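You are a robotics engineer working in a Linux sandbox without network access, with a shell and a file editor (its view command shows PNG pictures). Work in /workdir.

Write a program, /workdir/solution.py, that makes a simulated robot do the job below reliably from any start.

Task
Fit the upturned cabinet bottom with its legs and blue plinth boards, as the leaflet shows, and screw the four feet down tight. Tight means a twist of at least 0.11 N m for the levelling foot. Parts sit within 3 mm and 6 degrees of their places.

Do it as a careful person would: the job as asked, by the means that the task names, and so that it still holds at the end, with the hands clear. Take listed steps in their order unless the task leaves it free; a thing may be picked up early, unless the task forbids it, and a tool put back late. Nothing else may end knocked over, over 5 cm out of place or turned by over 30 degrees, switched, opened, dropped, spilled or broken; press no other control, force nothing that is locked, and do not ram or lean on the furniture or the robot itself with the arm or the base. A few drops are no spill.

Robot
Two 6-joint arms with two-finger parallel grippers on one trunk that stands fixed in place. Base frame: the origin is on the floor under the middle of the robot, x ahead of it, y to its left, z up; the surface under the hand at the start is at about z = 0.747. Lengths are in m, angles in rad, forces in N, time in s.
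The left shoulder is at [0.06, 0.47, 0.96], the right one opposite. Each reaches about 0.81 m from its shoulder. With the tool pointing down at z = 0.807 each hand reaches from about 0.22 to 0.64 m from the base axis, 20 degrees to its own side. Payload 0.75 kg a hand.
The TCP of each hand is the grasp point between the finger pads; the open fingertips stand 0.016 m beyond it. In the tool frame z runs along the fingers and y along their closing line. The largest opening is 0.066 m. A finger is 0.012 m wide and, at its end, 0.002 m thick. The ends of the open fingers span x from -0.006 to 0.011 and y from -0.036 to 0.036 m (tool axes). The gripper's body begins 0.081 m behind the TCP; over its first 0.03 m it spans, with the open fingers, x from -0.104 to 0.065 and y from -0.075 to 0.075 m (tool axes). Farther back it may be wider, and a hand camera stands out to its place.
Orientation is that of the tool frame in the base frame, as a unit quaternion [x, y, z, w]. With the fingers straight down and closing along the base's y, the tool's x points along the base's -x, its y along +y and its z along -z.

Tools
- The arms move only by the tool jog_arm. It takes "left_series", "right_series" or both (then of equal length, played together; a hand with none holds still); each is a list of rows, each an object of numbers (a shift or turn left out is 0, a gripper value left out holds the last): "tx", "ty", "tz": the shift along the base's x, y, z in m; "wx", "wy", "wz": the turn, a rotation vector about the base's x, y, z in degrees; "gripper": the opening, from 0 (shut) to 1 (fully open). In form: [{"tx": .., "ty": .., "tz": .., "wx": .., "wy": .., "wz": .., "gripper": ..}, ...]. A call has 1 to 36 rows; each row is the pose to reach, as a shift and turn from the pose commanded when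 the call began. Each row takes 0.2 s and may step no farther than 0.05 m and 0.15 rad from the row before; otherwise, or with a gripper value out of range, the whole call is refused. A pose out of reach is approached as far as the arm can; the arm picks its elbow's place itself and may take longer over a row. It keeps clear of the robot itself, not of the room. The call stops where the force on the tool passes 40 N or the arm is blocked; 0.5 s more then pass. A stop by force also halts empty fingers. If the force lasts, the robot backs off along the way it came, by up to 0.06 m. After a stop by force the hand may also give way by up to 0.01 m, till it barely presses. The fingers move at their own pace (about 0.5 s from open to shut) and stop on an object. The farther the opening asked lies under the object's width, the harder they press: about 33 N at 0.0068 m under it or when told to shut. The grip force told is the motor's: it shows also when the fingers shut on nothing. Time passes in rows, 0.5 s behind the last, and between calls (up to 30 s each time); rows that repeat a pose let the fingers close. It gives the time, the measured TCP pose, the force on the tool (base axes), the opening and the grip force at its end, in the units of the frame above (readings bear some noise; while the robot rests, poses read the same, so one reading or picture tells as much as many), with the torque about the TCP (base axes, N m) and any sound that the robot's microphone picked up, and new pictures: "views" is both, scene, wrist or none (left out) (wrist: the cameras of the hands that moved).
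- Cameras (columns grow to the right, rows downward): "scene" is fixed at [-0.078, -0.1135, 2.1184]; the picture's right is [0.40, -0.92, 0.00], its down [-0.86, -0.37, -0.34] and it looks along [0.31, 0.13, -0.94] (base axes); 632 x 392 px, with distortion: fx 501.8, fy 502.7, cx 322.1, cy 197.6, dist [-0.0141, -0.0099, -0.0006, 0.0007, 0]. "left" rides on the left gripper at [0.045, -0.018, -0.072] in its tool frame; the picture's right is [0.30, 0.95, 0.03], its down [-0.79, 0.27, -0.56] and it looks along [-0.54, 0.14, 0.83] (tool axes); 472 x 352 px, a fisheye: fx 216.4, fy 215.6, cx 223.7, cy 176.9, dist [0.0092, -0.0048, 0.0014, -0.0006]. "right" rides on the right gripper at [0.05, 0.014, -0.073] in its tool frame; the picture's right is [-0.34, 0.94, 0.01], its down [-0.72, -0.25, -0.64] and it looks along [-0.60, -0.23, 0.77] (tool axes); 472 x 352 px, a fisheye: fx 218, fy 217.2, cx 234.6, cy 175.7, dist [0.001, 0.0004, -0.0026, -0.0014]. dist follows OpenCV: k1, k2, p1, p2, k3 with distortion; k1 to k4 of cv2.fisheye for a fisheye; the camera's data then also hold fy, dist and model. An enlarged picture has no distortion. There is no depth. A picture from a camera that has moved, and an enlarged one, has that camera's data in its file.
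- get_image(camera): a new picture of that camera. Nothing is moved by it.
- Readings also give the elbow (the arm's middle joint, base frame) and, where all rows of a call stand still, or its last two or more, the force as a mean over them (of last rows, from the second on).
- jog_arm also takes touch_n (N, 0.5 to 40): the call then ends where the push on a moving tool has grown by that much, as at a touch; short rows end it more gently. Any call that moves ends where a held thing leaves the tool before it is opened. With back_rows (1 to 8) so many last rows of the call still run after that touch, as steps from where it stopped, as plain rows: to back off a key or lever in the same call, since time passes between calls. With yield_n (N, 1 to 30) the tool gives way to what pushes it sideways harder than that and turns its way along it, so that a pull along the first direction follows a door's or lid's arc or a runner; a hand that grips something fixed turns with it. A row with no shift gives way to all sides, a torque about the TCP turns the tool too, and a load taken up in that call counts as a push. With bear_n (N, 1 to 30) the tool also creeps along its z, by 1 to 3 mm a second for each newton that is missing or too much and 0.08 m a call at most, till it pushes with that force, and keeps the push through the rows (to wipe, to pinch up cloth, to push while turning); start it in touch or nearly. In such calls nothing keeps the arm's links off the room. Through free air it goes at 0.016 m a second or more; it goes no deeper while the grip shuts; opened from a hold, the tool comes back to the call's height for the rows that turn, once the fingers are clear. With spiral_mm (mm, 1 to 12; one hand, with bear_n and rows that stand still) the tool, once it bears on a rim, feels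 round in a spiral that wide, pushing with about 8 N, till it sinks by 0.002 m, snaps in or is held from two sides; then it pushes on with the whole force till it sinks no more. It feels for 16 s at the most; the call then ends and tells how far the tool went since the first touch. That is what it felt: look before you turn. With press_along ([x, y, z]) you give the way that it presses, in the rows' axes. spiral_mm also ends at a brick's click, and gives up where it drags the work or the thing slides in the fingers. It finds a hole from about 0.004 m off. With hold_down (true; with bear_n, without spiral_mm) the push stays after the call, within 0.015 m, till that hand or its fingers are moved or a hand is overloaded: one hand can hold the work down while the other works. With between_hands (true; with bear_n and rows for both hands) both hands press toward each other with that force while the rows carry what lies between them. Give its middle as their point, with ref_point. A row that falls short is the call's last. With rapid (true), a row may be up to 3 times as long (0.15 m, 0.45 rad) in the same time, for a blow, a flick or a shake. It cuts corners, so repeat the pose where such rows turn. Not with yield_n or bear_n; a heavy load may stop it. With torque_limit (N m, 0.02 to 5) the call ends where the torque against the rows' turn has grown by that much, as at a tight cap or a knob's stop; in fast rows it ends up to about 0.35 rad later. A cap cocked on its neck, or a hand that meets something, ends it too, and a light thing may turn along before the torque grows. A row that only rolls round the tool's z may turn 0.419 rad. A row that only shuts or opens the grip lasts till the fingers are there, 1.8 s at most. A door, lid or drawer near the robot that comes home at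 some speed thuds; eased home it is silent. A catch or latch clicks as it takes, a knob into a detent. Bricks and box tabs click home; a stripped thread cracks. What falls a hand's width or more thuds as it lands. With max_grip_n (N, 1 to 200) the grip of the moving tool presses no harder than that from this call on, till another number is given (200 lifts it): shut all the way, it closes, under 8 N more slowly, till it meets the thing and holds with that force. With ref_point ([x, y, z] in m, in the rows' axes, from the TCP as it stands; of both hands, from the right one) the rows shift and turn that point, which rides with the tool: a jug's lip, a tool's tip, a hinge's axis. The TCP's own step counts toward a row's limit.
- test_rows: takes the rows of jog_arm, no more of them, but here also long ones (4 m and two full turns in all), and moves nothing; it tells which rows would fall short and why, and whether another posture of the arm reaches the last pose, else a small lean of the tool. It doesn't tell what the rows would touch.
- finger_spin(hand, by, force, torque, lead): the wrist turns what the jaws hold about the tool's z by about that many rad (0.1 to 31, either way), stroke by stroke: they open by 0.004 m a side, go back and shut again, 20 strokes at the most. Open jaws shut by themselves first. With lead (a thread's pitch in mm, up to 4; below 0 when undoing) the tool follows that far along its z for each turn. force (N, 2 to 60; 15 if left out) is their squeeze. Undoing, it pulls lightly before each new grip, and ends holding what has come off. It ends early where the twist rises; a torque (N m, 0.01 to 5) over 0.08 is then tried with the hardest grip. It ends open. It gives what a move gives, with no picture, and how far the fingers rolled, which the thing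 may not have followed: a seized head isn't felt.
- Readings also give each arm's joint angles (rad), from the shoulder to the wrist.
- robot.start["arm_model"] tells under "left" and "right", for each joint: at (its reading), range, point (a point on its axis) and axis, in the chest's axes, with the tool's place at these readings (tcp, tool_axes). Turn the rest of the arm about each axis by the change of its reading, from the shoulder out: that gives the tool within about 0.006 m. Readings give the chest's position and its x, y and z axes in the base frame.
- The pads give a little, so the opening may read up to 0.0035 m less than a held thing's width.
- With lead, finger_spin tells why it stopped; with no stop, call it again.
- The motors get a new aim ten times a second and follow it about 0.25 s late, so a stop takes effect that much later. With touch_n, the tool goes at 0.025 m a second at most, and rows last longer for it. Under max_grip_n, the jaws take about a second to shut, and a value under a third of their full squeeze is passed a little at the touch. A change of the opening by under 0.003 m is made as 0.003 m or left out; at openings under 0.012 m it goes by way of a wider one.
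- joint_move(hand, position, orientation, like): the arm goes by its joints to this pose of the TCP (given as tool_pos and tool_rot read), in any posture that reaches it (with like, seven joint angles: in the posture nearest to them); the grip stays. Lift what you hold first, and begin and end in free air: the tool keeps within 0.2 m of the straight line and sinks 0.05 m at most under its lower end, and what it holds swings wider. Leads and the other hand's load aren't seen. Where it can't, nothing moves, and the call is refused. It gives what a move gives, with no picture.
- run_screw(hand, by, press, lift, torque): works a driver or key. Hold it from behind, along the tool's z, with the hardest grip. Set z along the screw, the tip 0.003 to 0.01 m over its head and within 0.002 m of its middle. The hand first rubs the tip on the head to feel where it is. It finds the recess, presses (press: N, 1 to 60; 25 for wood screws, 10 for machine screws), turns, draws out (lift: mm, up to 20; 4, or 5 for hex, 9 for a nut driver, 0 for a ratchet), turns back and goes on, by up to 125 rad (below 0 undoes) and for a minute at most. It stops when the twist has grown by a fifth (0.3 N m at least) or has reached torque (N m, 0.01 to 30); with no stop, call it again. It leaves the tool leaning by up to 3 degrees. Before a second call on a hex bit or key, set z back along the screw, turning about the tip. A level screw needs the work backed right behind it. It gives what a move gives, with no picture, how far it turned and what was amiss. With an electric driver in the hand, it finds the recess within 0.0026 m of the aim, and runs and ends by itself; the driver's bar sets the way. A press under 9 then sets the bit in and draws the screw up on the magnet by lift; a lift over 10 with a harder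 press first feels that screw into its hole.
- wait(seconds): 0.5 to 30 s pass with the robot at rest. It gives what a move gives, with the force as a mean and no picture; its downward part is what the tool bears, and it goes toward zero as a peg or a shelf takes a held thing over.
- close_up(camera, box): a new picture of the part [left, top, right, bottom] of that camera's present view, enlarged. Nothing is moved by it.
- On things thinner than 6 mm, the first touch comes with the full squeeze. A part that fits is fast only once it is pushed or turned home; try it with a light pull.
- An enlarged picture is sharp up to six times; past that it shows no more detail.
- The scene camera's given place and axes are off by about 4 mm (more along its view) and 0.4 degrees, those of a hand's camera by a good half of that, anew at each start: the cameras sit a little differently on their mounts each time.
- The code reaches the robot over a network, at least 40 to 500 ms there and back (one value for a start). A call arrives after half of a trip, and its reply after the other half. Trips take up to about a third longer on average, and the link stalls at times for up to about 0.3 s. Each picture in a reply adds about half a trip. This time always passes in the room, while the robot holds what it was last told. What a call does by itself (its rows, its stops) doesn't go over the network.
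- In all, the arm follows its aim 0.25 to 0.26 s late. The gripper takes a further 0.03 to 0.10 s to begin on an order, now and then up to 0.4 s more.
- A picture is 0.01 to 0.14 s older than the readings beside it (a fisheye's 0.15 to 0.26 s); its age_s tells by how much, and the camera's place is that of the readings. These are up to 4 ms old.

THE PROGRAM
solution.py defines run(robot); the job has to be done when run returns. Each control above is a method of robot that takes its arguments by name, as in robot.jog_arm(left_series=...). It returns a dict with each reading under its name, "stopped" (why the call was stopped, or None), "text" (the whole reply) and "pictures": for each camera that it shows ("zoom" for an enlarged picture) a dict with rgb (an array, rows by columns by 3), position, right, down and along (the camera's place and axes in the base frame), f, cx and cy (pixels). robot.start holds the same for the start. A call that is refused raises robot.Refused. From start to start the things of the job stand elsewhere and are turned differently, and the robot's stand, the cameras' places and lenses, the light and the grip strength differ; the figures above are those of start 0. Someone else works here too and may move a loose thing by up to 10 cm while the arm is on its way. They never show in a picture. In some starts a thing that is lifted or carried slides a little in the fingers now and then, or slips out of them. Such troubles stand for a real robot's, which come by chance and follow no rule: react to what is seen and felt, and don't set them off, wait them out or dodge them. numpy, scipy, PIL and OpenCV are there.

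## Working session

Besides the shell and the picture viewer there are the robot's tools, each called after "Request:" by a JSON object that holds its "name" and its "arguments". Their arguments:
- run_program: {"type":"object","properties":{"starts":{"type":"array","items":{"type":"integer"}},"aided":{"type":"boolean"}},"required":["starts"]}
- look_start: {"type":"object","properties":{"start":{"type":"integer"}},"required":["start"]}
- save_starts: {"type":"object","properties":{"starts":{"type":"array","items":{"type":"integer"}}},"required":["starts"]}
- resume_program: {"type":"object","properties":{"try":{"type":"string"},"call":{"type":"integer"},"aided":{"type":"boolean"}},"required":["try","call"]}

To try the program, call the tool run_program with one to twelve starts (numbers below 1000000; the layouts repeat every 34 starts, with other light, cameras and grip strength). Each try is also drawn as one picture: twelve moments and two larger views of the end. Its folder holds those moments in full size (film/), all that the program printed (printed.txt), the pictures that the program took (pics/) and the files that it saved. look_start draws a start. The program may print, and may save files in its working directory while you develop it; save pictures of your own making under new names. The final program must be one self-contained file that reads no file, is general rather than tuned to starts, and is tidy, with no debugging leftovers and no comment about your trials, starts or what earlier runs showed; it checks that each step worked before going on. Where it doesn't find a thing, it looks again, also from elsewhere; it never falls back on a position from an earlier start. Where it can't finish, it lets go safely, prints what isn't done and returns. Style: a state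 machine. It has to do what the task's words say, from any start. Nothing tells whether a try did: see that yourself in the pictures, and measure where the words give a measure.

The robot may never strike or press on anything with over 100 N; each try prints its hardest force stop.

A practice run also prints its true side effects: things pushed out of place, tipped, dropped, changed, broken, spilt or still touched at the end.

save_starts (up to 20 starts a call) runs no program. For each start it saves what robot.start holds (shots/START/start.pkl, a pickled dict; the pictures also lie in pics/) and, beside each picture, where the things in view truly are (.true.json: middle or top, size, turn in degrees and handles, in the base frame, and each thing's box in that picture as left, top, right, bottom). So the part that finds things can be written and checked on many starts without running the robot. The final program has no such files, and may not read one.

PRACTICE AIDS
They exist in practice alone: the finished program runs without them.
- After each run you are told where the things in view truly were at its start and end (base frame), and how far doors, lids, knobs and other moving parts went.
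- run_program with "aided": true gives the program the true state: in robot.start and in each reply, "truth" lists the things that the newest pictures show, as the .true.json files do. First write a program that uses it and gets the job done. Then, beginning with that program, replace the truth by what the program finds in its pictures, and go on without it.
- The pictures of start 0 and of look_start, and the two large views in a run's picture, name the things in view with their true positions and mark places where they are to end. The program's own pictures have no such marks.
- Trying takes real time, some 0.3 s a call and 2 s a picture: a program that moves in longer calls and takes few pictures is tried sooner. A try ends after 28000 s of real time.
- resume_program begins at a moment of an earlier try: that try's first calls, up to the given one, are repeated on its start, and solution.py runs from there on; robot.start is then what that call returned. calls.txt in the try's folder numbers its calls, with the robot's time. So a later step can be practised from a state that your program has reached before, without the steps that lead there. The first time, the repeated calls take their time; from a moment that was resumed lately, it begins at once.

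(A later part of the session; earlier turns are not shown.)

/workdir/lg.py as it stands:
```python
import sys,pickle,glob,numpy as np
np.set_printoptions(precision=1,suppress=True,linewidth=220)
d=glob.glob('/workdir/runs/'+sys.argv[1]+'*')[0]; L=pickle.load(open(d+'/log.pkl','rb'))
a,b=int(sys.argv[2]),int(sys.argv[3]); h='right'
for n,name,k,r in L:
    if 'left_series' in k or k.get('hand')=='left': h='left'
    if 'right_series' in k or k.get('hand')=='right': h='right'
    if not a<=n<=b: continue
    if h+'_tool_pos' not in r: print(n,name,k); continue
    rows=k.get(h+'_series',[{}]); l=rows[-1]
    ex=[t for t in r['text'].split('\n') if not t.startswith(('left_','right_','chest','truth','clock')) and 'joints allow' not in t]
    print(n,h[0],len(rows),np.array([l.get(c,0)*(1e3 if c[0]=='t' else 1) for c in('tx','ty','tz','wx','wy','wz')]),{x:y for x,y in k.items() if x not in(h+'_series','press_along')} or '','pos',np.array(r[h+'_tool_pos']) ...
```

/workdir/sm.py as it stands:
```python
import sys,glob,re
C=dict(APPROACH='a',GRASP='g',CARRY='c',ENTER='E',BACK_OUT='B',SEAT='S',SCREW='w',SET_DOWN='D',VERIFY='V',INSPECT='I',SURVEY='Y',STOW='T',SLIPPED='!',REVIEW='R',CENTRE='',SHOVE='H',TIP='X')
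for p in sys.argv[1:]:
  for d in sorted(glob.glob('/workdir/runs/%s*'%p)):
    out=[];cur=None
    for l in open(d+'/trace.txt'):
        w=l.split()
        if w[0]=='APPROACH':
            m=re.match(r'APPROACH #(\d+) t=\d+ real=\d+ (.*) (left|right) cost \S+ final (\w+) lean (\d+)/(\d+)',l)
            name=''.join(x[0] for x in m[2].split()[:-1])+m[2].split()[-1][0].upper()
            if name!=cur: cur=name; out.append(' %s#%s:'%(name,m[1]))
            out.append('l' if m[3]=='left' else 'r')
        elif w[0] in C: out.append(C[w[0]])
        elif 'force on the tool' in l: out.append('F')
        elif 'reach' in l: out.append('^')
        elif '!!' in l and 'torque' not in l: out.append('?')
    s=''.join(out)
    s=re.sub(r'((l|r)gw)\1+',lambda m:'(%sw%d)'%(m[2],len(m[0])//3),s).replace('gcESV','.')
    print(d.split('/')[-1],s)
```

Request:
{"name": "run_program", "arguments": {"starts": [35,56,48,88], "aided": true}}

```text
start 35: the program ran to its end; ended at 1597 s after 805 calls; force stops 0; side effects: pb short1 is still touched; picture: runs/031_start35/film.png
truly, at the start (base frame, m): leg socket middle [0.527, 0.259, 0.771], turned 63.0 degrees; square leg middle [0.644, -0.078, 0.787], turned -69.0 degrees; leg socket middle [0.479, 0.171, 0.771], turned 49.0 degrees; square leg middle [0.425, -0.071, 0.789], turned 64.0 degrees; leg socket middle [0.437, 0.12, 0.771], turned 15.0 degrees; square leg middle [0.481, -0.103, 0.789], turned 60.0 degrees; leg socket middle [0.393, 0.024, 0.771], turned 57.0 degrees; square leg middle [0.591, -0.147, 0.787], turned -146.0 degrees; long plinth board middle [0.763, 0.399, 0.787], turned -19.0 degrees; short plinth board middle [0.329, -0.175, 0.787], turned 150.0 degrees; long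 plinth board middle [0.68, 0.34, 0.787], turned -29.0 degrees; short plinth board middle [0.467, -0.256, 0.787], turned 150.0 degrees; levelling foot middle [0.332, -0.1, 0.769], turned 6.0 degrees; levelling foot middle [0.389, -0.132, 0.769], turned -121.0 degrees; levelling foot middle [0.445, -0.165, 0.769], turned 25.0 degrees; levelling foot middle [0.502, -0.198, 0.769], turned -125.0 degrees
truly, at the end (base frame, m): leg socket middle [0.588, 0.15, 0.776], turned 60.0 degrees; square leg middle [0.514, 0.021, 0.806], turned -30.0 degrees; leg socket middle [0.514, 0.021, 0.775], turned 60.0 degrees; square leg middle [0.654, 0.111, 0.806], turned 59.0 degrees; leg socket middle [0.579, -0.017, 0.775], turned 59.0 degrees; square leg middle [0.578, -0.017, 0.806], turned 149.0 degrees; leg socket middle [0.653, 0.112, 0.776], turned 60.0 degrees; square leg middle [0.587, 0.15, 0.806], turned -119.0 degrees; long plinth board middle [0.542, 0.09, 0.802], turned -119.0 degrees; short plinth board middle [0.329, -0.175, 0.787], turned 150.0 degrees; long plinth board middle [0.624, 0.043, 0.802], turned 59.0 degrees; short plinth board middle [0.639, 0.162, 0.802], turned -30.0 degrees; levelling foot middle [0.332, -0.1, 0.769], turned 6.0 degrees; levelling foot middle [0.389, -0.132, 0.769], turned -121.0 degrees; levelling foot middle [0.445, -0.165, 0.769], turned 25.0 degrees; levelling foot middle [0.502, -0.198, 0.769], turned -125.0 degrees
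DEV ABORT release 805
10 done; reviews 0 real 2184

start 56: the program ran to its end; ended at 2615 s after 1633 calls; force stops 0; side effects: none; picture: runs/031_start56/film.png
truly, at the start (base frame, m): leg socket middle [0.42, 0.278, 0.774], turned 64.0 degrees; square leg middle [0.492, -0.016, 0.789], turned -27.0 degrees; leg socket middle [0.406, 0.214, 0.774], turned 82.0 degrees; square leg middle [0.416, -0.034, 0.791], turned 76.0 degrees; leg socket middle [0.376, 0.119, 0.774], turned -104.0 degrees; square leg middle [0.622, -0.013, 0.789], turned -88.0 degrees; leg socket middle [0.361, 0.037, 0.774], turned 83.0 degrees; square leg middle [0.62, -0.133, 0.778], turned -12.0 degrees; long plinth board middle [0.546, 0.332, 0.789], turned -9.0 degrees; short plinth board middle [0.357, -0.155, 0.789], turned 166.0 degrees; long plinth board middle [0.596, 0.488, 0.789], turned 57.0 degrees; short plinth board middle [0.504, -0.191, 0.789], turned 166.0 degrees; levelling foot middle [0.388, -0.227, 0.757], turned -119.0 degrees; levelling foot middle [0.4, -0.1, 0.772], turned 95.0 degrees; levelling foot middle [0.572, -0.274, 0.757], turned -147.0 degrees; levelling foot middle [0.561, -0.143, 0.769], turned 16.0 degrees
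truly, at the end (base frame, m): leg socket middle [0.472, 0.075, 0.778], turned 76.0 degrees; square leg middle [0.542, 0.057, 0.807], turned -16.0 degrees; leg socket middle [0.576, 0.194, 0.778], turned 75.0 degrees; square leg middle [0.576, 0.194, 0.807], turned 76.0 degrees; leg socket middle [0.542, 0.057, 0.778], turned -105.0 degrees; square leg middle [0.471, 0.075, 0.808], turned -104.0 degrees; leg socket middle [0.506, 0.211, 0.778], turned 75.0 degrees; square leg middle [0.506, 0.211, 0.807], turned -105.0 degrees; long plinth board middle [0.567, 0.123, 0.803], turned 76.0 degrees; short plinth board middle [0.495, 0.033, 0.803], turned -14.0 degrees; long plinth board middle [0.48, 0.145, 0.803], turned -105.0 degrees; short plinth board middle [0.549, 0.236, 0.803], turned -14.0 degrees; levelling foot middle [0.469, 0.075, 0.844], turned 144.0 degrees; levelling foot middle [0.576, 0.194, 0.839], turned -169.0 degrees; levelling foot middle [0.506, 0.211, 0.843], turned 141.0 degrees; levelling foot middle [0.542, 0.057, 0.839], turned 168.0 degrees
13 done; reviews 0 real 2615

start 48: the program ran to its end; ended at 3046 s after 1587 calls; force stops 0; side effects: none; picture: runs/031_start48/film.png
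truly, at the start (base frame, m): leg socket middle [0.305, 0.173, 0.777], turned 89.0 degrees; square leg middle [0.31, -0.14, 0.795], turned 89.0 degrees; leg socket middle [0.303, 0.109, 0.777], turned 89.0 degrees; square leg middle [0.628, -0.207, 0.759], turned -9.0 degrees; leg socket middle [0.303, 0.019, 0.777], turned -96.0 degrees; square leg middle [0.575, 0.102, 0.793], turned -100.0 degrees; leg socket middle [0.298, -0.04, 0.777], turned 89.0 degrees; square leg middle [0.573, -0.121, 0.793], turned -72.0 degrees; long plinth board middle [0.4, 0.241, 0.793], turned 0.0 degrees; short plinth board middle [0.342, -0.279, 0.793], turned 179.0 degrees; long plinth board middle [0.444, 0.408, 0.793], turned -105.0 degrees; short plinth board middle [0.502, -0.281, 0.793], turned 179.0 degrees; levelling foot middle [0.309, -0.211, 0.775], turned 40.0 degrees; levelling foot middle [0.374, -0.212, 0.775], turned 164.0 degrees; levelling foot middle [0.466, -0.318, 0.771], turned -121.0 degrees; levelling foot middle [0.504, -0.214, 0.775], turned 64.0 degrees
truly, at the end (base frame, m): leg socket middle [0.41, 0.13, 0.781], turned 88.0 degrees; square leg middle [0.482, -0.019, 0.811], turned -91.0 degrees; leg socket middle [0.407, -0.018, 0.781], turned 89.0 degrees; square leg middle [0.407, -0.017, 0.811], turned -1.0 degrees; leg socket middle [0.482, -0.019, 0.781], turned -92.0 degrees; square leg middle [0.485, 0.129, 0.811], turned -2.0 degrees; leg socket middle [0.485, 0.129, 0.781], turned 88.0 degrees; square leg middle [0.41, 0.13, 0.811], turned -3.0 degrees; long plinth board middle [0.399, 0.057, 0.807], turned -92.0 degrees; short plinth board middle [0.445, -0.056, 0.807], turned 179.0 degrees; long plinth board middle [0.494, 0.054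, 0.807], turned 89.0 degrees; short plinth board middle [0.448, 0.166, 0.807], turned -1.0 degrees; levelling foot middle [0.41, 0.13, 0.845], turned 113.0 degrees; levelling foot middle [0.485, 0.129, 0.845], turned -101.0 degrees; levelling foot middle [0.439, -0.023, 0.794], turned 88.0 degrees; levelling foot middle [0.482, -0.019, 0.845], turned 179.0 degrees
15 done; reviews 0 real 3656

start 88: the program ran to its end; ended at 2812 s after 1265 calls; force stops 0; side effects: none; picture: runs/031_start88/film.png
truly, at the start (base frame, m): leg socket middle [0.411, 0.373, 0.768], turned -2.0 degrees; square leg middle [0.624, -0.247, 0.794], turned 30.0 degrees; leg socket middle [0.352, 0.075, 0.779], turned -16.0 degrees; square leg middle [0.438, -0.212, 0.796], turned 93.0 degrees; leg socket middle [0.354, -0.066, 0.779], turned 95.0 degrees; square leg middle [0.5, -0.206, 0.796], turned 95.0 degrees; leg socket middle [0.361, -0.126, 0.779], turned -86.0 degrees; square leg middle [0.6, -0.198, 0.794], turned 100.0 degrees; long plinth board middle [0.439, 0.183, 0.794], turned 5.0 degrees; short plinth board middle [0.42, -0.346, 0.794], turned -175.0 degrees; long plinth board middle [0.434, 0.262, 0.794], turned 8.0 degrees; short plinth board middle [0.573, -0.333, 0.794], turned -175.0 degrees; levelling foot middle [0.378, -0.314, 0.774], turned -74.0 degrees; levelling foot middle [0.444, -0.28, 0.777], turned -155.0 degrees; levelling foot middle [0.506, -0.274, 0.777], turned -18.0 degrees; levelling foot middle [0.568, -0.269, 0.777], turned 112.0 degrees
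truly, at the end (base frame, m): leg socket middle [0.457, -0.091, 0.782], turned -86.0 degrees; square leg middle [0.528, -0.085, 0.812], turned 3.0 degrees; leg socket middle [0.446, 0.05, 0.782], turned -85.0 degrees; square leg middle [0.518, 0.056, 0.812], turned 4.0 degrees; leg socket middle [0.517, 0.056, 0.782], turned 95.0 degrees; square leg middle [0.446, 0.05, 0.812], turned -175.0 degrees; leg socket middle [0.528, -0.085, 0.782], turned 94.0 degrees; square leg middle [0.457, -0.091, 0.812], turned 95.0 degrees; long plinth board middle [0.442, -0.021, 0.808], turned -86.0 degrees; short plinth board middle [0.496, -0.123, 0.808], turned -176.0 degrees; long plinth board middle [0.532, -0.013, 0.808], turned 94.0 degrees; short plinth board middle [0.48, 0.089, 0.808], turned 5.0 degrees; levelling foot middle [0.457, -0.091, 0.844], turned 9.0 degrees; levelling foot middle [0.528, -0.085, 0.844], turned 98.0 degrees; levelling foot middle [0.446, 0.05, 0.844], turned -90.0 degrees; levelling foot middle [0.518, 0.056, 0.844], turned 112.0 degrees
16 done; reviews 2 real 3111 flB(0.9,-0.4,0.6)t1 nlB(0.1,0.4,0.6) lsB(1.2,-1.5,0.6) rsB(-0.4,-0.6,0.6) flF(0.2,-0.8,0.9) frF(0.0,0.4,0.9) nlF(-0.0,-0.4,0.9) nrF(-0.3,-0.2,0.9)
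```

```bash
cd /workdir && python sm.py 031
```

```text
031_start35 Y flS#23:lgcEBEBEBEBESV frS#119:l. nlS#155:l. nrS#186:l. flL#219:l. frL#259:r. nlL#297:rgcDl. nrL#355:r. flB#398:lgcDr. nlB#461:l. lsB#499:rgcDlgcESBESBESBESBESBE^^^^BESBESBETcDlgcES
031_start48 Y flS#21:l. frS#53:r. nlS#89:l. nrS#120:l. flL#153:l. frL#187:r. nlL#226:r.lgSV nrL#286:r. flB#323:l. nlB#362:l. lsB#396:rgcDlgcEBESV rsB#472:rgcESBESBESBESBESBESBESBESBETcDTcDr. flF#765:rgcDlgcEwlgw frF#836:rgcEw(rw3) nlF#921:rgcDlgcEwlgw nrF#993:rgcEBEBEBEBEBEBEBEw(rw2) flF#1196:(lw3)V frF#1239:(rw12)V nlF#1396:(lw3)V nrF#1439:rgwrVIYYYYYYY
031_start56 Y flS#23:l.lgSV frS#77:l. nlS#111:l. nrS#140:l. flL#172:l. frL#203:l. nlL#236:rgcDlIl. nrL#303:rgcDIl. flB#365:lgcDrgcESBESV nlB#446:l. lsB#485:rgcDl. rsB#547:rgcDl. flF#604:lgcEwlgw frF#651:rgcEwlgwlglg(lw2)^ nlF#754:rgcDlgcEwlgw nrF#829:rgcDlgcEwlgw flF#898:(lw3)V frF#941:(lw6)lglg?^lglg?^lglg?^lglg?^lglg?^lglg?^lglg?^lglg?l^^^g^^l^^^^g^^l^^^^g^^l^^^^g^^l^^^^g^^l^^^^g^^l^^^^g^^l^^^^g^^l^^^^g^^l^^^^g^^l^^^^g^^^l^^^g^^l^^^^g^^l^^^^^^^^^^g^^l^^^^g^^l^^^^g^^l^^^^g^^l^^^^g^^l^^^^g^^l^^^^g^^l^^^^^^^g^^l^^^^g^^l^^^^g^^l^^^^g^^l^^^^^^^g^^^l^^^g^^^l^^^g^^^lglg?l^^^^g^^l^^^^g^^l^^^^g^^l^^^^g^^^l^^^g^^l^^^g^^^l^^^g^^^l^^^g^^^l^^^g^^l^^^^g^^l^^^^g^^l^^^^g^^l^^^^^^^^^^g^^l^^^^g^^^^
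031_start88 Y flS#21:l. frS#56:r. nlS#92:l. nrS#124:lgcDr. flL#184:rgcDl. frL#237:r. nlL#272:r. nrL#308:r. flB#340:l. nlB#374:l. lsB#409:rgcDlgcEBESV rsB#477:r.rgSV flF#540:rgcDlgcEw(lw3) frF#634:rgcEw(rw3) nlF#710:rgcEwlgw nrF#765:rIrIrIrIrIrgcEwrgw flF#857:(lw7)V frF#955:rgwr^gw(rw8)V nlF#1094:(lw4)V nrF#1151:(rw4)VR flF#1218:lgV nlF#1238:lgVR
```

```bash
cd /workdir && python lg.py 031_start35 23 119 | cut -c1-170
```

```text
23 get_image {'camera': 'right'}
24 r 30 [-123.1 -345.    85.2    0.2   -0.1  -79.7]  pos [ 255.7 -568.3 1119.4] F [ 3.6 -1.1  2.5] M [-0.08, -0.06, 0.04] w 66.1 0N 
25 l 36 [ 199.7 -386.4 -161.4    5.4  -23.7  -42.3]  pos [457.3 166.7 951.8] F [-5.9  5.6 -1.4] M [0.0, 0.05, -0.04] w 49.0 0N 
26 l 12 [ -65.  -125.8 -118.6   -3.4   -3.4  -12.4]  pos [392.9  37.8 839.9] F [-0.7  0.8  3.5] M [-0.07, -0.01, -0.01] w 49.0 0N 
27 close_up {'camera': 'left', 'box': [178, 0, 351, 173]}
28 l 6 [ 10.2   4.7 -20.2  -0.2   0.    1.2]  pos [402.6  40.7 818.5] F [ 0.8 -0.7  1.9] M [0.03, 0.02, -0.08] w 49.0 0N 
29 l 6 [-1.5 -0.   0.4  0.  -0.  -0.1]  pos [401.1  41.4 819.2] F [ 0.3 -2.4  1.9] M [0.06, 0.05, -0.05] w 49.0 0N 
30 close_up {'camera': 'left', 'box': [166, 8, 350, 191]}
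31 l 4 [ -2.3  -4.7 -30.3   0.3  -0.5  -0.2]  pos [401.1  41.  787.7] F [0.1 1.9 3.2] M [0.06, 0.0, -0.05] w 49.0 0N 
32 l 2 [0. 0. 0. 0. 0. 0.]  pos [400.8  40.8 787.6] F [-2.5  4.6  3. ] M [-0.08, -0.09, 0.04] w 32.5 24N 
33 l 5 [ 1.1 -5.6 55.5 -1.5 -0.7 -1. ]  pos [398.6  41.  823.8] F [-0.9  0.5 -4.4] M [-0.07, -0.06, 0.01] w 32.5 24N 
34 l 36 [250.7  92.6  89.3  -1.1  -0.7   0.2]  pos [649.9 125.  922.2] F [-11.2   6.8  -1.5] M [0.04, 0.09, 0.07] w 32.5 24N 
35 l 5 [   2.2    2.7 -100.5    0.3    0.7    2. ]  pos [651.2 125.5 828.3] F [ 1.9 -1.3  1.7] M [0.01, 0.12, 0.01] w 32.5 24N 
36 get_image {'camera': 'left'}
37 close_up {'camera': 'left', 'box': [140, 10, 368, 238]}
38 l 6 [  0.1  -2.1 -13.2   0.5   0.8  -0.4]  pos [650.1 123.8 812.2] F [-9.   5.4  1.3] M [-0.03, -0.06, -0.04] w 32.5 24N 
39 get_image {'camera': 'left'}
40 close_up {'camera': 'left', 'box': [157, 38, 352, 234]}
41 l 6 [ 0.4 -0.6 -2.  -0.1  0.1 -0. ]  pos [653.3 122.2 813.6] F [ 1.7 -0.6  2.3] M [0.07, 0.1, -0.05] w 32.5 24N 
42 l 6 [-1.8  0.6 -1.9  0.2  0.4 -0.1]  pos [651.1 123.  810.4] F [ 1.3 -1.6  2. ] M [0.01, 0.06, -0.06] w 32.5 24N 
43 l 2 [-3.6 -4.6 -3.7  0.1  0.2 -0.3]  pos [649.8 124.7 805.8] F [ 1.4 -0.7  2. ] M [0.03, 0.07, -0.05] w 32.5 24N 
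44 l 2 [ 0.1 -0.1 -4.5  0.1 -0.1 -0.5]  pos [650.3 123.4 805.5] F [-12.5   7.2   5. ] M [0.04, 0.07, 0.02] w 32.5 24N 
45 l 2 [-0.3  1.6 -3.5  0.2  0.3  0.1]  pos [651.2 122.9 805.6] F [-3.8  1.4  5.5] M [0.0, 0.13, 0.01] w 32.5 24N 
46 l 2 [-1.   0.9 -3.5  0.3  0.3 -0. ]  pos [652.2 122.4 805.2] F [-4.9  2.7  8.4] M [-0.11, -0.12, 0.08] w 32.5 24N 
47 l 2 [-2.2 -0.8 -3.7  0.2  0.5  0.2]  pos [651.9 122.4 805.2] F [ 3.2 -1.4  8.1] M [-0.08, 0.05, -0.03] w 32.5 24N 
48 l 2 [ 1.   4.2 -3.4  0.2  0.4 -0. ]  pos [652.  122.5 805.1] F [ 0.  -0.2  9.9] M [-0.2, -0.12, -0.08] w 32.5 24N 
49 l 3 [ 7.9 -6.2 27.5 -1.6 -2.9  0.4]  pos [651.1 122.9 805.8] F [ 0.2 -0.1 -0.8] M [-0.02, 0.06, -0.01] w 32.5 24N 
50 l 2 [ 0.8 -1.  20.1 -0.4 -0.6 -0.3]  pos [649.7 124.2 808.4] F [ 2.3 -0.5 -3.9] M [-0.07, -0.03, -0.02] w 32.5 24N 
51 l 7 [ -1.8   5.  -15.7   0.6   1.3   0.5]  pos [649.6 124.9 815.9] F [-13.3   7.6   0.1] M [-0.07, -0.08, -0.05] w 32.5 24N 
52 get_image {'camera': 'left'}
53 close_up {'camera': 'left', 'box': [153, 32, 355, 234]}
54 l 6 [ 0.9 -1.  -4.6  0.1 -0.3 -0.7]  pos [650.3 121.2 812.1] F [-6.2  2.8  1.8] M [0.02, 0.1, 0.07] w 32.5 24N 
55 l 6 [ 0.4  1.5 -0.8  0.1 -0.   0.3]  pos [650.9 123.  808. ] F [ 4.1 -4.1  0.2] M [-0.03, 0.13, 0.12] w 32.5 24N 
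56 l 2 [ 1.6 -1.4  1.1 -0.4 -0.1 -0.1]  pos [652.3 122.5 810. ] F [-14.1   7.2   1.4] M [-0.06, -0.05, 0.07] w 32.5 24N 
57 l 2 [-4.   2.2 -8.2  0.6  1.1 -0. ]  pos [651.  123.8 809.1] F [ 1.5 -1.1  1.5] M [-0.05, 0.03, 0.01] w 32.5 24N 
58 l 2 [-2.7 -2.6 -4.2  0.3  0.2 -0.4]  pos [650.  124.3 805.3] F [-2.8  3.   3.3] M [-0.01, 0.16, 0.04] w 32.5 24N 
59 l 2 [-0.7 -1.6 -3.5 -0.2  0.1  0.4]  pos [651.  123.2 805.5] F [ 3.7 -2.   4.6] M [0.06, 0.12, -0.09] w 32.5 24N 
60 l 2 [-1.5  0.8 -3.7  0.3  0.5 -0. ]  pos [651.  123.2 805.5] F [ 5.7 -1.8  6.2] M [-0.02, 0.08, -0.1] w 32.5 24N 
61 l 2 [-0.4  2.  -3.4  0.1  0.4  0.1]  pos [651.  123.2 805.5] F [-0.2  0.3  5.8] M [-0.01, -0.08, -0.05] w 32.5 24N 
62 l 3 [ 8.7 -3.7 29.1 -1.4 -2.8 -0.1]  pos [651.8 123.5 809.2] F [-8.1  5.1 -1.3] M [-0.03, -0.06, -0.06] w 32.5 24N 
63 l 2 [ 2.6 -0.9 20.  -0.5 -0.8 -0.3]  pos [652.  123.3 815.4] F [ 0.2 -0.1 -3.8] M [0.0, -0.07, -0.02] w 32.5 23N 
64 l 6 [ -3.9   5.8 -21.9   1.2   1.5   0.1]  pos [650.9 124.4 817.3] F [-9.7  5.1  1.2] M [0.0, -0.01, 0.06] w 32.5 24N 
65 get_image {'camera': 'left'}
66 close_up {'camera': 'left', 'box': [151, 27, 357, 234]}
67 l 6 [ 0.7 -0.3 -5.6 -0.3  0.1  0.7]  pos [652.8 123.4 812.2] F [-8.8  4.3  1.8] M [0.0, -0.1, -0.08] w 32.5 24N 
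68 l 6 [-0.9  0.3 -0.9  0.1  0.1 -0. ]  pos [650.6 125.  806.7] F [-7.1  3.9  0.5] M [0.06, 0.04, -0.08] w 32.5 24N 
69 l 7 [ 0.9 -1.   3.8 -0.3 -0.5 -0.1]  pos [652.7 122.5 817.2] F [-1.8  1.1  1.6] M [0.08, 0.05, -0.07] w 32.5 24N 
70 l 6 [-1.   1.2 -5.7  0.4  0.7  0.1]  pos [652.  122.9 809.5] F [-5.2  1.8  1.5] M [-0.05, -0.06, -0.04] w 32.5 24N 
71 l 2 [ 0.   0.6  0.1  0.1 -0.1  0. ]  pos [652.1 123.4 808.7] F [ 4.5 -1.9  1.8] M [0.06, 0.12, -0.02] w 32.5 24N 
72 l 2 [-2.5 -0.9 -7.5  0.6  0.4 -0.8]  pos [652.  124.1 805.3] F [ 1.2 -0.7  5. ] M [-0.14, -0.03, 0.05] w 32.5 24N 
73 l 2 [-0.1 -0.2 -3.4 -0.5  0.3  0.7]  pos [651.6 124.3 805.3] F [ 0.4 -0.5  4.5] M [0.06, 0.02, -0.09] w 32.5 24N 
74 l 2 [-0.3  1.9 -3.5  0.2  0.4  0.1]  pos [651.9 124.5 805.2] F [-11.6   7.    6.1] M [-0.14, -0.07, -0.06] w 32.5 24N 
75 l 2 [-4.1 -3.9 -3.7  0.7  0.1 -1.2]  pos [651.9 124.3 805.2] F [ 5.1 -2.8  7.8] M [-0.03, 0.23, 0.01] w 32.5 24N 
76 l 2 [-1.3  0.3 -3.5 -0.2  0.6  0.6]  pos [651.9 124.2 805.3] F [-7.8  5.8  8. ] M [-0.11, -0.11, -0.08] w 32.5 24N 
77 l 2 [ 0.3  2.4 -3.3  0.3  0.1 -0.4]  pos [652.2 124.  805.3] F [-7.9  4.7  9.8] M [-0.21, -0.05, 0.04] w 32.5 24N 
78 l 3 [ 9.3 -3.8 30.9 -1.6 -2.7  0.7]  pos [652.5 123.9 805.2] F [ 2.2 -1.3  0.6] M [-0.1, -0.13, -0.04] w 32.5 24N 
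79 l 2 [ 2.  -1.4 20.  -0.6 -1.  -0.5]  pos [653.2 124.4 812.3] F [ 7.4 -3.6 -4. ] M [0.1, -0.01, -0.03] w 32.5 24N 
80 l 7 [ -4.8   4.7 -19.8   0.8   1.7   0.5]  pos [650.3 123.2 817.2] F [-6.5  3.2  1. ] M [-0.04, -0.06, -0.05] w 32.5 24N 
81 get_image {'camera': 'left'}
82 close_up {'camera': 'left', 'box': [151, 28, 357, 234]}
83 l 6 [-0.3 -0.4 -5.5  0.  -0.1 -0.1]  pos [650.6 122.7 808.8] F [-0.2  0.3  1.7] M [0.1, 0.06, -0.02] w 32.5 24N 
84 l 2 [-1.7 -6.2  8.5 -0.4 -0.9 -0.4]  pos [650.1 123.6 805.2] F [15.4 -7.7 -1.2] M [-0.01, 0.14, -0.03] w 32.5 24N 
85 l 2 [  0.4  -0.1 -10.9   0.2   0.3   0. ]  pos [651.4 123.  805.9] F [-4.6  2.7  1.2] M [0.0, 0.11, -0.04] w 32.5 24N 
86 l 2 [-1.3  0.7 -3.5  0.4  0.3 -0.3]  pos [650.3 123.2 805.3] F [-12.2   7.4   3. ] M [-0.1, -0.05, 0.01] w 32.5 24N 
87 l 2 [-0.6  0.9 -3.5  0.1  0.3 -0.1]  pos [651.5 122.7 805.1] F [-4.7  2.6  4.4] M [-0.12, -0.1, 0.01] w 32.5 23N 
88 l 2 [-0.1  2.1 -3.5  0.2  0.4  0.1]  pos [651.1 122.7 805.3] F [-8.9  4.9  4.9] M [-0.13, -0.08, 0.09] w 32.5 24N 
89 l 2 [-2.4 -1.4 -3.5  0.2  0.4  0.3]  pos [650.7 122.8 805.3] F [1.3 0.7 6.4] M [-0.03, 0.09, -0.07] w 32.5 24N 
90 l 2 [-0.7  1.4 -3.4  0.2  0.3 -0.4]  pos [650.8 122.8 805.2] F [-4.1  3.   6.8] M [-0.05, -0.08, 0.07] w 32.5 25N 
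91 l 2 [-4.2  1.3 -7.2  0.8  0.8 -0.2]  pos [649.8 122.7 805.2] F [-6.8  4.2  9.8] M [-0.23, -0.15, 0.07] w 32.5 24N 
92 l 3 [10.8 -3.4 33.5 -2.  -3.2  0.4]  pos [649.7 122.9 805.4] F [ 7.  -4.3 -1.2] M [0.0, 0.09, -0.02] w 32.5 25N 
93 l 2 [ 1.6 -1.2 19.9 -0.6 -1.  -0.1]  pos [650.8 122.7 817.2] F [15.6 -8.9 -2.9] M [0.06, 0.04, -0.04] w 32.5 24N 
94 l 6 [ -2.2   6.2 -23.1   1.1   2.6   0.7]  pos [649.5 123.1 815.5] F [ 1.8 -2.4  2.6] M [0.05, 0.02, -0.07] w 32.5 24N 
95 get_image {'camera': 'left'}
96 close_up {'camera': 'left', 'box': [153, 32, 355, 234]}
97 l 6 [ 2.  -0.7 -4.4  0.1 -0.1 -0.1]  pos [651.  122.6 810.1] F [ 3.8 -2.6  1.3] M [0.02, 0.09, -0.08] w 32.5 24N 
98 l 2 [ 0.8 -4.1  1.6 -0.2 -0.5 -0.2]  pos [652.8 122.6 807.8] F [-3.2  2.3  1.1] M [0.07, 0.04, -0.05] w 32.5 24N 
99 l 2 [-0.3 -0.7  7.1 -0.2 -0.5 -0.5]  pos [652.3 122.4 807. ] F [11.  -6.4 -1.9] M [0.05, 0.07, 0.06] w 32.5 24N 
100 l 2 [-0.5  1.1 -4.  -0.1  0.5  0.7]  pos [651.9 122.5 805. ] F [ 1.5 -0.5  0.8] M [-0.03, -0.12, -0.07] w 32.5 24N 
101 l 2 [ -1.7   4.2 -18.8   1.    1.1  -0.3]  pos [653.2 122.4 804.2] F [-1.2  0.3  3.6] M [-0.04, -0.12, 0.07] w 32.5 24N 
102 l 2 [-3.9 -4.1 -3.7  0.2  0.4  0. ]  pos [653.4 122.8 799.8] F [-1.2  0.7  1.4] M [0.02, -0.14, 0.03] w 32.5 23N 
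103 l 2 [ 1.1 -0.5 -1.2 -0.2 -0.3  0. ]  pos [653.4 123.  797.9] F [-6.5  4.7  3.5] M [-0.13, -0.16, -0.04] w 32.5 24N 
104 l 2 [-0.7 -0.4 -4.9  0.1  0.1 -0.5]  pos [653.4 122.7 795.7] F [-9.4  7.5  5.4] M [-0.07, -0.02, 0.02] w 32.5 24N 
105 l 2 [-0.7  0.4 -4.2  0.1  0.2  0. ]  pos [653.6 122.4 795.7] F [1.8 0.1 8. ] M [0.1, 0.27, 0.04] w 32.5 24N 
106 l 2 [-1.4  0.8 -4.2  0.2  0.4 -0. ]  pos [653.6 122.3 795.7] F [-1.5  1.3  9.9] M [-0.01, 0.3, 0.0] w 32.5 24N 
107 l 2 [-1.4  0.8 -4.1  0.   0.6  0.5]  pos [653.9 122.2 795.2] F [-10.3   6.7  12.2] M [-0.17, -0.16, -0.11] w 32.5 23N 
108 l 2 [-1.2  0.6 -3.6  0.4  0.2 -0.5]  pos [654.3 122.2 795. ] F [-3.7  3.5 13.4] M [-0.07, -0.05, 0.12] w 32.5 24N 
109 l 2 [-1.2  0.6 -3.4  0.2  0.4 -0. ]  pos [654.4 122.4 794.8] F [ 6.4 -3.3 14.3] M [0.03, 0.18, 0.08] w 32.5 24N 
110 l 2 [-1.4  0.8 -3.4  0.2  0.4 -0. ]  pos [654.4 122.3 794.9] F [-6.4  5.4 14.7] M [-0.31, -0.13, -0.06] w 32.5 24N 
111 l 2 [-1.2  0.7 -3.3  0.2  0.4 -0. ]  pos [654.3 122.3 794.9] F [-5.8  4.4 14.1] M [-0.23, -0.28, 0.15] w 32.5 24N 
112 l 2 [-1.2  0.7 -3.3  0.2  0.4 -0. ]  pos [654.3 122.2 794.9] F [-6.5  3.5 16.3] M [-0.25, -0.33, 0.01] w 32.5 24N 
113 l 2 [-0.9  0.5 -3.  -0.   0.4  0.4]  pos [654.3 122.2 794.8] F [ 6.6 -2.8 18.8] M [-0.03, 0.12, -0.06] w 32.5 24N 
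114 l 2 [-1.5  0.8 -3.3  0.2  0.5  0.2]  pos [654.3 122.3 794.7] F [ 9.6 -4.6 19.2] M [0.26, 0.03, -0.14] w 32.5 24N 
115 l 3 [21.7 -7.2 55.1 -2.8 -5.9  0. ]  pos [654.8 121.5 798.7] F [-2.4  1.1 -0.4] M [0.05, 0.15, -0.05] w 32.5 24N 
116 l 2 [0. 0. 0. 0. 0. 0.]  pos [655.4 121.5 799.8] F [-11.8   7.    0.4] M [-0.02, -0.09, -0.02] w 42.7 0N 
117 l 5 [-1.5 -5.  55.9 -0.3 -0.8 -1.1]  pos [653.8 120.2 834.9] F [ 0.4  0.2 -3.6] M [-0.02, -0.08, 0.05] w 42.7 0N 
118 get_image {'camera': 'left'}
119 close_up {'camera': 'left', 'box': [155, 0, 363, 208]}
```

```bash
cd /workdir && python lg.py 031_start35 499 620 | cut -c1-170
```

```text
499 close_up {'camera': 'left', 'box': [144, 0, 468, 324]}
500 l 36 [-88.6 334.2 206.3  22.8  23.8  83.2]  pos [ 458.1  457.3 1101.4] F [8.3 1.2 3.7] M [-0.08, 0.02, -0.09] w 21.3 0N 
501 l 23 [-191.6   94.7   10.9    9.6   10.1   58.6]  pos [ 264.6  551.8 1120.4] F [4.1 1.8 4.5] M [0.02, 0.04, -0.04] w 21.3 0N 
502 r 36 [ 220.2  322.9 -216.2    2.3   -0.8    1.4]  pos [ 470.3 -253.6  898. ] F [-6.2 -4.5 -0.3] M [-0.08, 0.03, 0.09] w 27.3 0N 
503 r 2 [ -3.4  -1.7 -36.5  -0.4   0.7   0.1]  pos [ 469.7 -252.8  867.2] F [1.2 0.1 2.4] M [-0.03, 0.02, 0.0] w 27.3 0N 
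504 close_up {'camera': 'right', 'box': [101, 0, 382, 280]}
505 r 6 [  0.4  -2.1 -20.6  -0.2  -0.2  -0.8]  pos [ 471.4 -256.2  847.4] F [1.8 0.3 2.1] M [-0.07, 0.06, 0.12] w 27.3 0N 
506 r 6 [-0.9  0.7 -0.7 -0.1  0.  -0.1]  pos [ 471.5 -254.7  845. ] F [1.7 0.1 2.4] M [-0.07, 0.03, 0.07] w 27.3 0N 
507 close_up {'camera': 'right', 'box': [81, 0, 392, 311]}
508 r 4 [  0.4  -2.3 -32.1   0.1   0.3   0.5]  pos [ 470.1 -255.4  813.8] F [0.5 0.8 2.7] M [0.01, 0.09, -0.1] w 27.3 0N 
509 r 2 [0. 0. 0. 0. 0. 0.]  pos [ 470.1 -255.4  813.1] F [3.3 1.2 5.3] M [-0.1, 0.12, -0.08] w 10.9 24N 
510 r 5 [ 5.2  3.2 54.   1.  -1.9 -0.1]  pos [ 469.4 -255.7  849.5] F [-0.3 -0.1 -4.4] M [0.0, -0.1, -0.05] w 10.9 24N 
511 r 25 [-172.7  189.7  -33.3   -3.2    0.    90. ]  pos [301.7 -63.1 833.5] F [0.  1.2 2.4] M [-0.07, -0.05, -0.05] w 10.9 24N 
512 get_image {'camera': 'right'}
513 close_up {'camera': 'right', 'box': [60, 0, 402, 341]}
514 r 6 [  3.4  -1.4 -15.6  -0.3   0.1  -0.8]  pos [308.4 -66.3 817.5] F [0.3 0.2 2.4] M [-0.1, -0.02, 0.15] w 10.9 24N 
515 r 6 [-2.1  1.1  0.1  0.   0.2  0.3]  pos [305.5 -64.5 816.3] F [0.3 0.3 1.3] M [-0.01, -0.03, 0.04] w 10.9 24N 
516 r 2 [ 0.4 -1.3 -3.6 -0.   0.   0.7]  pos [304.6 -65.3 813.7] F [-1.5 -2.8  4.4] M [0.18, -0.19, -0.11] w 10.9 24N 
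517 r 2 [ 2.7  2.7  0.2  0.4 -0.5 -0.6]  pos [304.6 -65.5 813.7] F [-4.1 -6.9  4. ] M [0.08, 0.07, 0.0] w 10.9 24N 
518 r 3 [ 0.3 -0.3  7.7  0.5 -0.   0.4]  pos [304.6 -65.5 813.7] F [-0.6 -0.6  0.9] M [0.11, -0.04, -0.05] w 10.9 24N 
519 r 2 [0. 0. 0. 0. 0. 0.]  pos [304.5 -65.8 813.7] F [ 0.6 -0.8 -0.8] M [0.06, 0.0, 0.03] w 21.0 0N 
520 r 5 [ 3.3 -0.2 47.6  0.6 -0.6 -0.4]  pos [304.9 -66.3 854. ] F [-0.7  0.6 -3.8] M [0.07, 0.04, -0.12] w 21.0 0N 
521 r 36 [  -3.  -480.4  234.9   -0.6    1.   -78.4]  pos [ 310.8 -540.2 1104. ] F [ 4.5 -1.9  3.6] M [0.03, -0.08, 0.11] w 21.0 0N 
522 r 6 [-53.9 -29.4  13.2   0.    0.1 -11.8]  pos [ 256.2 -572.  1119.5] F [ 3.8 -1.6  2.7] M [-0.06, -0.06, 0.03] w 21.0 0N 
523 l 36 [ 189.8 -378.1  -89.5  -16.8  -21.4  -97.1]  pos [ 451.2  178.6 1024.8] F [-8.2  4.7 -3.2] M [0.02, -0.02, 0.06] w 27.3 0N 
524 l 21 [-152.4 -256.  -147.6  -13.3   -7.9  -44.1]  pos [301.6 -77.7 879.6] F [ 0.8 -1.5  2.8] M [0.09, 0.03, 0.02] w 27.3 0N 
525 close_up {'camera': 'left', 'box': [158, 0, 396, 238]}
526 l 6 [  6.2   3.2 -20.8   0.2   0.1   1. ]  pos [303.6 -77.  858.7] F [-0.8  0.3  2.3] M [0.08, 0.05, 0.02] w 27.3 0N 
527 close_up {'camera': 'left', 'box': [150, 0, 414, 264]}
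528 l 5 [ -4.4  -2.9 -32.5   0.1   0.1  -0.2]  pos [303.5 -78.1 826.2] F [ 0.9 -1.2  2.7] M [0.08, 0.02, -0.03] w 27.3 0N 
529 l 2 [0. 0. 0. 0. 0. 0.]  pos [303.3 -78.1 825. ] F [ 3.4 -4.4  3.9] M [0.23, 0.04, -0.05] w 10.9 24N 
530 l 5 [ 3.9 -1.4 56.8 -1.6 -0.6  0.5]  pos [301.8 -75.5 858.8] F [-0.5  0.1 -5. ] M [-0.06, -0.05, -0.02] w 10.9 24N 
531 l 28 [349.3 247.2  41.1   4.3   5.3  88.3]  pos [653.3 163.4 920.9] F [ 1.2 -0.4  2.6] M [0.02, 0.08, 0.03] w 10.9 24N 
532 get_image {'camera': 'left'}
533 close_up {'camera': 'left', 'box': [159, 0, 460, 301]}
534 l 6 [ -0.2   2.5 -14.8  -0.3   0.2   0.5]  pos [651.7 166.5 903.4] F [ 3.2 -1.4  2.2] M [0.04, 0.09, 0.03] w 10.9 24N 
535 get_image {'camera': 'left'}
536 close_up {'camera': 'left', 'box': [158, 0, 457, 299]}
537 l 6 [ 0.3 -0.8 -2.4 -0.1  0.2 -0.1]  pos [651.4 165.3 902.2] F [-3.3  0.5  1.2] M [-0.1, -0.06, 0.07] w 10.9 23N 
538 l 2 [ 0.3  0.5 -3.5  0.2  0.2  0.4]  pos [650.7 166.4 897.2] F [-10.1   5.3  -0.5] M [-0.04, -0.03, -0.03] w 10.9 24N 
539 l 2 [-0.6 -1.6 -4.7 -0.  -0.  -0.4]  pos [652.3 165.6 897.7] F [-4.2  0.8  2.9] M [0.07, 0.17, 0.05] w 10.9 24N 
540 l 2 [-2.7 -3.  -3.6  0.3  0.4 -0.1]  pos [650.2 167.  891.1] F [-11.8   6.5   0.3] M [0.08, 0.06, -0.07] w 11.2 24N 
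541 l 2 [ 0.7 -1.  -2.  -0.3 -0.4 -0.2]  pos [652.5 165.1 889.4] F [ 2.7 -1.2  2.3] M [0.13, 0.13, 0.04] w 10.9 24N 
542 l 2 [ 1.4  3.5 -5.1 -0.1  0.3  0.7]  pos [651.9 166.2 886. ] F [-7.4  4.1  2.1] M [0.05, 0.02, -0.04] w 10.9 24N 
543 l 2 [ 0.7  2.3 -5.1  0.3  0.1 -0.2]  pos [653.1 165.9 884.4] F [ 2.6 -1.1  3.5] M [0.16, 0.2, -0.02] w 10.9 24N 
544 l 2 [-1.8 -2.3 -2.8  0.1  0.2 -0.3]  pos [652.3 165.7 881.5] F [ 2.2 -1.5  3.8] M [0.09, 0.2, 0.06] w 10.9 24N 
545 l 2 [ 0.9  1.5 -2.9  0.  -0.   0.2]  pos [652.3 165.2 878.8] F [ 2.4 -0.3  4.7] M [0.16, 0.2, 0.01] w 10.9 24N 
546 l 2 [ 0.4  0.8 -2.9 -0.   0.1  0.6]  pos [652.8 166.4 876.1] F [ 2.5 -0.9  3.8] M [0.11, 0.23, -0.04] w 10.9 24N 
547 l 2 [ 0.2  0.3 -2.4  0.1 -0.1 -0.4]  pos [652.2 166.5 872.5] F [-1.1  0.8  2.8] M [0.05, 0.15, 0.08] w 10.9 24N 
548 l 2 [ 0.2 -0.  -3.5 -0.  -0.1  0. ]  pos [652.6 166.5 868.8] F [ 0.8 -1.   3.4] M [0.1, 0.21, 0.06] w 10.9 25N 
549 l 2 [-0.3 -1.5 -1.1 -0.1 -0.2 -0.1]  pos [653.1 166.2 865.8] F [ 3.6 -1.4  4.3] M [0.09, 0.17, 0.07] w 10.9 24N 
550 l 2 [ 0.3  1.5 -5.7  0.1  0.2  0.2]  pos [652.1 166.6 861.6] F [-2.1  0.6  3.7] M [0.06, 0.1, 0.05] w 10.9 24N 
551 l 2 [ 0.3 -0.  -4.1 -0.  -0.1  0.1]  pos [652.7 166.2 858. ] F [ 0.8 -0.9  3.6] M [0.11, 0.27, 0.05] w 11.2 24N 
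552 l 2 [ 0.   0.1 -3.6  0.   0.   0. ]  pos [652.9 166.1 855.2] F [ 1.5 -0.8  4.7] M [0.13, 0.22, 0.07] w 10.9 24N 
553 l 2 [-0.1  0.1 -2.8  0.   0.   0. ]  pos [653.1 165.7 851.8] F [ 1.4 -2.1  3.4] M [0.17, 0.2, 0.06] w 10.9 24N 
554 l 2 [ 0.2 -0.  -3.4 -0.  -0.   0. ]  pos [652.6 166.1 848.2] F [-0.4 -1.1  3.6] M [0.14, 0.24, 0.03] w 10.9 25N 
555 l 2 [-0.1 -0.4 -3.6 -0.3  0.2  0.6]  pos [653.2 166.2 844.9] F [ 1.9 -0.8  3.7] M [0.11, 0.19, -0.13] w 10.9 24N 
556 l 2 [ 0.3  0.5 -3.4  0.3 -0.2 -0.5]  pos [653.4 166.1 844.7] F [-10.1   3.6   5.4] M [0.08, 0.04, 0.07] w 10.9 24N 
557 get_image {'camera': 'left'}
558 close_up {'camera': 'left', 'box': [158, 0, 457, 299]}
559 l 2 [-0.9  0.4 -5.1  0.1  0.4  0.1]  pos [654.3 165.6 844.6] F [-5.4  2.5  8. ] M [0.09, -0.06, 0.05] w 10.9 24N 
560 l 2 [-1.3  0.7 -1.8  0.2  0.5 -0. ]  pos [654.3 165.5 844.6] F [-7.4  1.3  8.3] M [-0.14, -0.05, 0.0] w 10.9 24N 
561 get_image {'camera': 'left'}
562 close_up {'camera': 'left', 'box': [158, 0, 457, 299]}
563 l 2 [-1.2 -0.6 -5.1 -0.1  0.5  0.5]  pos [654.4 165.6 844.6] F [ 0.5 -0.3 10.8] M [0.12, 0.08, -0.11] w 10.9 24N 
564 l 2 [-2.   1.  -5.3  0.3  0.7 -0. ]  pos [654.6 165.5 844.5] F [-7.8  3.6 12.8] M [0.04, -0.3, -0.09] w 10.9 24N 
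565 get_image {'camera': 'left'}
566 close_up {'camera': 'left', 'box': [158, 0, 457, 299]}
567 l 3 [10.3 -6.1 36.6 -1.4 -3.9 -0.4]  pos [654.5 166.1 845.3] F [-8.1  4.5 -1.4] M [0.03, 0.0, -0.07] w 10.9 24N 
568 l 12 [-0.9  2.6 70.7 -0.3 -0.6 -0.2]  pos [653.6 166.  899.9] F [ 0.  -0.3 -4. ] M [-0.07, -0.09, -0.04] w 10.9 24N 
569 l 7 [ -4.3   0.  -16.2   0.3   1.2  -0.7]  pos [652.8 164.7 908.6] F [-8.4  4.4 -1. ] M [-0.03, -0.12, -0.04] w 10.9 24N 
570 get_image {'camera': 'left'}
571 close_up {'camera': 'left', 'box': [158, 0, 457, 299]}
572 l 6 [ 0.   0.7 -5.5  0.   0.1  0.4]  pos [652.3 164.8 903. ] F [ 4.4 -2.4  2. ] M [0.05, 0.1, 0.03] w 10.9 24N 
573 l 2 [ 2.2  0.3  2.   0.2 -0.4 -0. ]  pos [653.3 164.4 902.3] F [-1.8  0.7  0.2] M [-0.04, 0.15, 0.04] w 10.9 24N 
574 l 2 [-3.4  0.7 -9.1  0.3  1.2  0. ]  pos [652.6 166.1 900. ] F [ 0.2 -0.6  2.3] M [-0.03, -0.09, 0.1] w 10.9 24N 
575 l 2 [-2.4 -4.9 -3.4 -0.3  0.3  0.2]  pos [651.5 166.9 893.6] F [ 3.  -1.   1.5] M [0.0, 0.1, -0.08] w 10.9 24N 
576 l 2 [ 0.6 -0.7 -3.4  0.1 -0.5 -0.5]  pos [651.1 165.2 891.8] F [-1.1 -0.1  2.3] M [-0.02, 0.12, 0.03] w 10.9 24N 
577 l 2 [ 2.5  5.5 -2.5  0.1  0.1  0.5]  pos [651.5 166.  887.5] F [ 0.7 -1.4  1. ] M [-0.01, 0.05, 0.02] w 10.9 24N 
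578 l 2 [ 0.3 -0.  -5.  -0.2  0.1  0.6]  pos [652.4 166.1 884. ] F [1.9 0.1 1.7] M [0.02, 0.08, -0.14] w 10.9 24N 
579 l 2 [-0.3  0.2 -5.1  0.3  0.  -0.4]  pos [651.8 166.2 879.7] F [ 1.5 -0.7  1.8] M [0.01, 0.13, 0.05] w 10.9 24N 
580 l 2 [-0.1  0.1 -5.   0.1  0.1  0. ]  pos [651.5 166.7 874.2] F [ 1.7 -1.4  2.5] M [0.01, 0.1, 0.02] w 10.9 24N 
581 l 2 [ 0.2 -0.1 -5.  -0.  -0.   0.1]  pos [651.4 166.6 869.3] F [-0.4 -0.1  2.5] M [0.04, 0.06, 0.04] w 10.9 24N 
582 l 2 [ 0.1  0.1 -5.   0.   0.   0.1]  pos [651.6 166.8 863.4] F [ 2.8 -1.7  1.8] M [0.02, 0.11, 0.02] w 10.9 24N 
583 l 2 [ 0.4 -0.1 -5.  -0.  -0.1  0.1]  pos [651.9 166.3 860. ] F [ 2.  -0.7  1.4] M [0.05, 0.09, 0.07] w 10.9 23N 
584 l 2 [-0.4  0.1 -5.1  0.1  0.2  0. ]  pos [651.1 166.7 854.7] F [ 2.4 -1.3  1.8] M [0.03, 0.09, 0.01] w 10.9 24N 
585 l 2 [ 1.8 -2.8 -0.5 -0.3 -0.5  0.4]  pos [651.5 167.  851.6] F [-7.4  2.7  2.2] M [0.07, 0.07, -0.05] w 10.9 24N 
586 l 2 [-1.4 -3.  -2.7  0.   0.  -0.3]  pos [652.4 166.6 850.9] F [-4.1  2.1  1.9] M [0.09, 0.19, -0.08] w 10.9 24N 
587 get_image {'camera': 'left'}
588 close_up {'camera': 'left', 'box': [158, 0, 457, 299]}
589 l 2 [ 0.2  2.7 -5.4  0.3  0.3 -0.3]  pos [651.7 166.9 844.9] F [-7.9  2.7  2. ] M [0.12, 0.11, 0.09] w 10.9 24N 
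590 l 2 [ -2.1   1.9 -10.3   0.3   0.6   0.1]  pos [654.  166.1 844.7] F [-0.8  0.8  8.2] M [0.12, 0.0, -0.04] w 10.9 24N 
591 l 2 [-1.4  0.9 -3.2  0.2  0.6  0.2]  pos [654.  166.1 844.7] F [ 5.  -1.6  9. ] M [0.16, 0.08, 0.07] w 10.9 24N 
592 get_image {'camera': 'left'}
593 close_up {'camera': 'left', 'box': [158, 0, 457, 299]}
594 l 2 [-0.8  0.7 -5.4  0.3  0.4  0.3]  pos [654.2 166.  844.7] F [-1.1  1.  10.3] M [0.08, 0.04, -0.08] w 10.9 24N 
595 l 2 [-1.1  2.  -5.1  0.3  0.5 -0.4]  pos [654.3 166.  844.7] F [-5.6  1.6 11.5] M [0.0, -0.04, 0.04] w 10.9 24N 
596 get_image {'camera': 'left'}
597 close_up {'camera': 'left', 'box': [158, 0, 457, 299]}
598 l 3 [ 8.7 -6.5 36.5 -1.9 -3.8  0.2]  pos [654.9 165.7 844.8] F [10.3 -4.7 -0.6] M [0.1, 0.21, 0.01] w 10.9 24N 
599 l 13 [ 0.3  2.1 71.3 -0.7 -1.1 -0.2]  pos [652.6 166.8 901.5] F [ 0.6 -0.3 -4.8] M [-0.04, -0.06, -0.01] w 10.9 24N 
600 l 7 [ -3.1  -0.8 -17.4   1.    2.   -1.2]  pos [653.  163.3 909.7] F [-4.7  1.3 -0.1] M [-0.06, -0.03, 0.16] w 10.9 24N 
601 get_image {'camera': 'left'}
602 close_up {'camera': 'left', 'box': [158, 0, 457, 299]}
603 l 6 [ 0.6  2.8 -7.5  0.   0.4  0.6]  pos [654.  166.1 902.9] F [-2.7  0.9  2. ] M [0.01, 0.04, 0.08] w 10.9 24N 
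604 l 2 [-1.1 -5.4  2.  -0.1 -0.1  0.2]  pos [652.1 167.1 899.5] F [-13.6   6.5  -0.3] M [-0.06, -0.12, -0.04] w 10.9 24N 
605 l 2 [-2.1  1.1 -8.9  0.6  0.4 -0.5]  pos [653.5 166.8 896.7] F [ 2.  -1.3  2.4] M [0.08, 0.07, 0.04] w 10.9 24N 
606 l 2 [-0.4 -0.6 -3.4 -0.2  0.2  0.1]  pos [653.6 166.9 894.7] F [ 1.9 -1.2  2.3] M [0.07, 0.05, 0.07] w 10.9 24N 
607 l 2 [-0.3  0.2 -3.6  0.1  0.2  0. ]  pos [653.5 166.7 890.7] F [ 1.9 -1.1  3. ] M [0.03, 0.14, 0.08] w 10.9 24N 
608 l 2 [ 0.4 -0.2 -1.5 -0.1 -0.2  0. ]  pos [653.5 166.7 889.5] F [ 2.1 -0.4  2.9] M [0.08, 0.09, 0.06] w 10.9 24N 
609 l 2 [-0.4  0.2 -5.1  0.1  0.2  0. ]  pos [651.5 167.6 880.9] F [-5.2  2.6  0.4] M [-0.12, -0.06, 0.05] w 10.9 24N 
610 l 2 [ 1.1  0.4 -6.2 -0.1 -0.2  0.5]  pos [652.7 166.9 878.9] F [ 1.8 -0.7  2.2] M [0.13, 0.03, -0.03] w 10.9 24N 
611 l 2 [-0.7  0.3 -5.1  0.1  0.4  0.2]  pos [652.7 167.6 872.7] F [2.1 0.  2. ] M [0.01, 0.06, -0.05] w 10.9 23N 
612 l 2 [ 0.2 -0.8 -4.9 -0.2 -0.1 -0.2]  pos [652.2 167.4 869. ] F [ 1.9 -0.5  2. ] M [0.1, 0.06, -0.05] w 10.9 23N 
613 l 2 [-0.3  0.2 -5.1  0.2  0.  -0.3]  pos [652.1 167.7 864.3] F [ 1.6 -0.7  2.5] M [0.13, 0.04, -0.03] w 10.9 24N 
614 l 2 [ 0.   0.1 -5.   0.   0.   0. ]  pos [652.  167.2 857.9] F [-2.2  1.   1. ] M [-0.08, -0.08, 0.04] w 10.9 24N 
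615 l 2 [ 0.6  0.  -5.  -0.  -0.2  0.1]  pos [651.6 167.3 852. ] F [-2.8  0.6  2.1] M [0.04, 0.16, 0.02] w 10.9 23N 
616 l 2 [ 0.7  0.5 -5.  -0.1 -0.1  0.1]  pos [653.1 166.9 847. ] F [ 1.4 -0.9  1.7] M [0.06, 0.05, -0.02] w 10.9 24N 
617 l 2 [ 1.6 -0.9 -2.2  0.1 -0.5 -0.1]  pos [653.5 166.6 844.9] F [-10.1   4.4   2. ] M [-0.04, 0.15, 0.07] w 10.9 24N 
618 l 2 [-1.7  2.4 -7.8  0.1  0.8  0.2]  pos [654.2 166.6 845. ] F [ 4.6 -1.9  6. ] M [0.14, 0.16, -0.05] w 10.9 24N 
619 get_image {'camera': 'left'}
620 close_up {'camera': 'left', 'box': [158, 0, 457, 299]}
```

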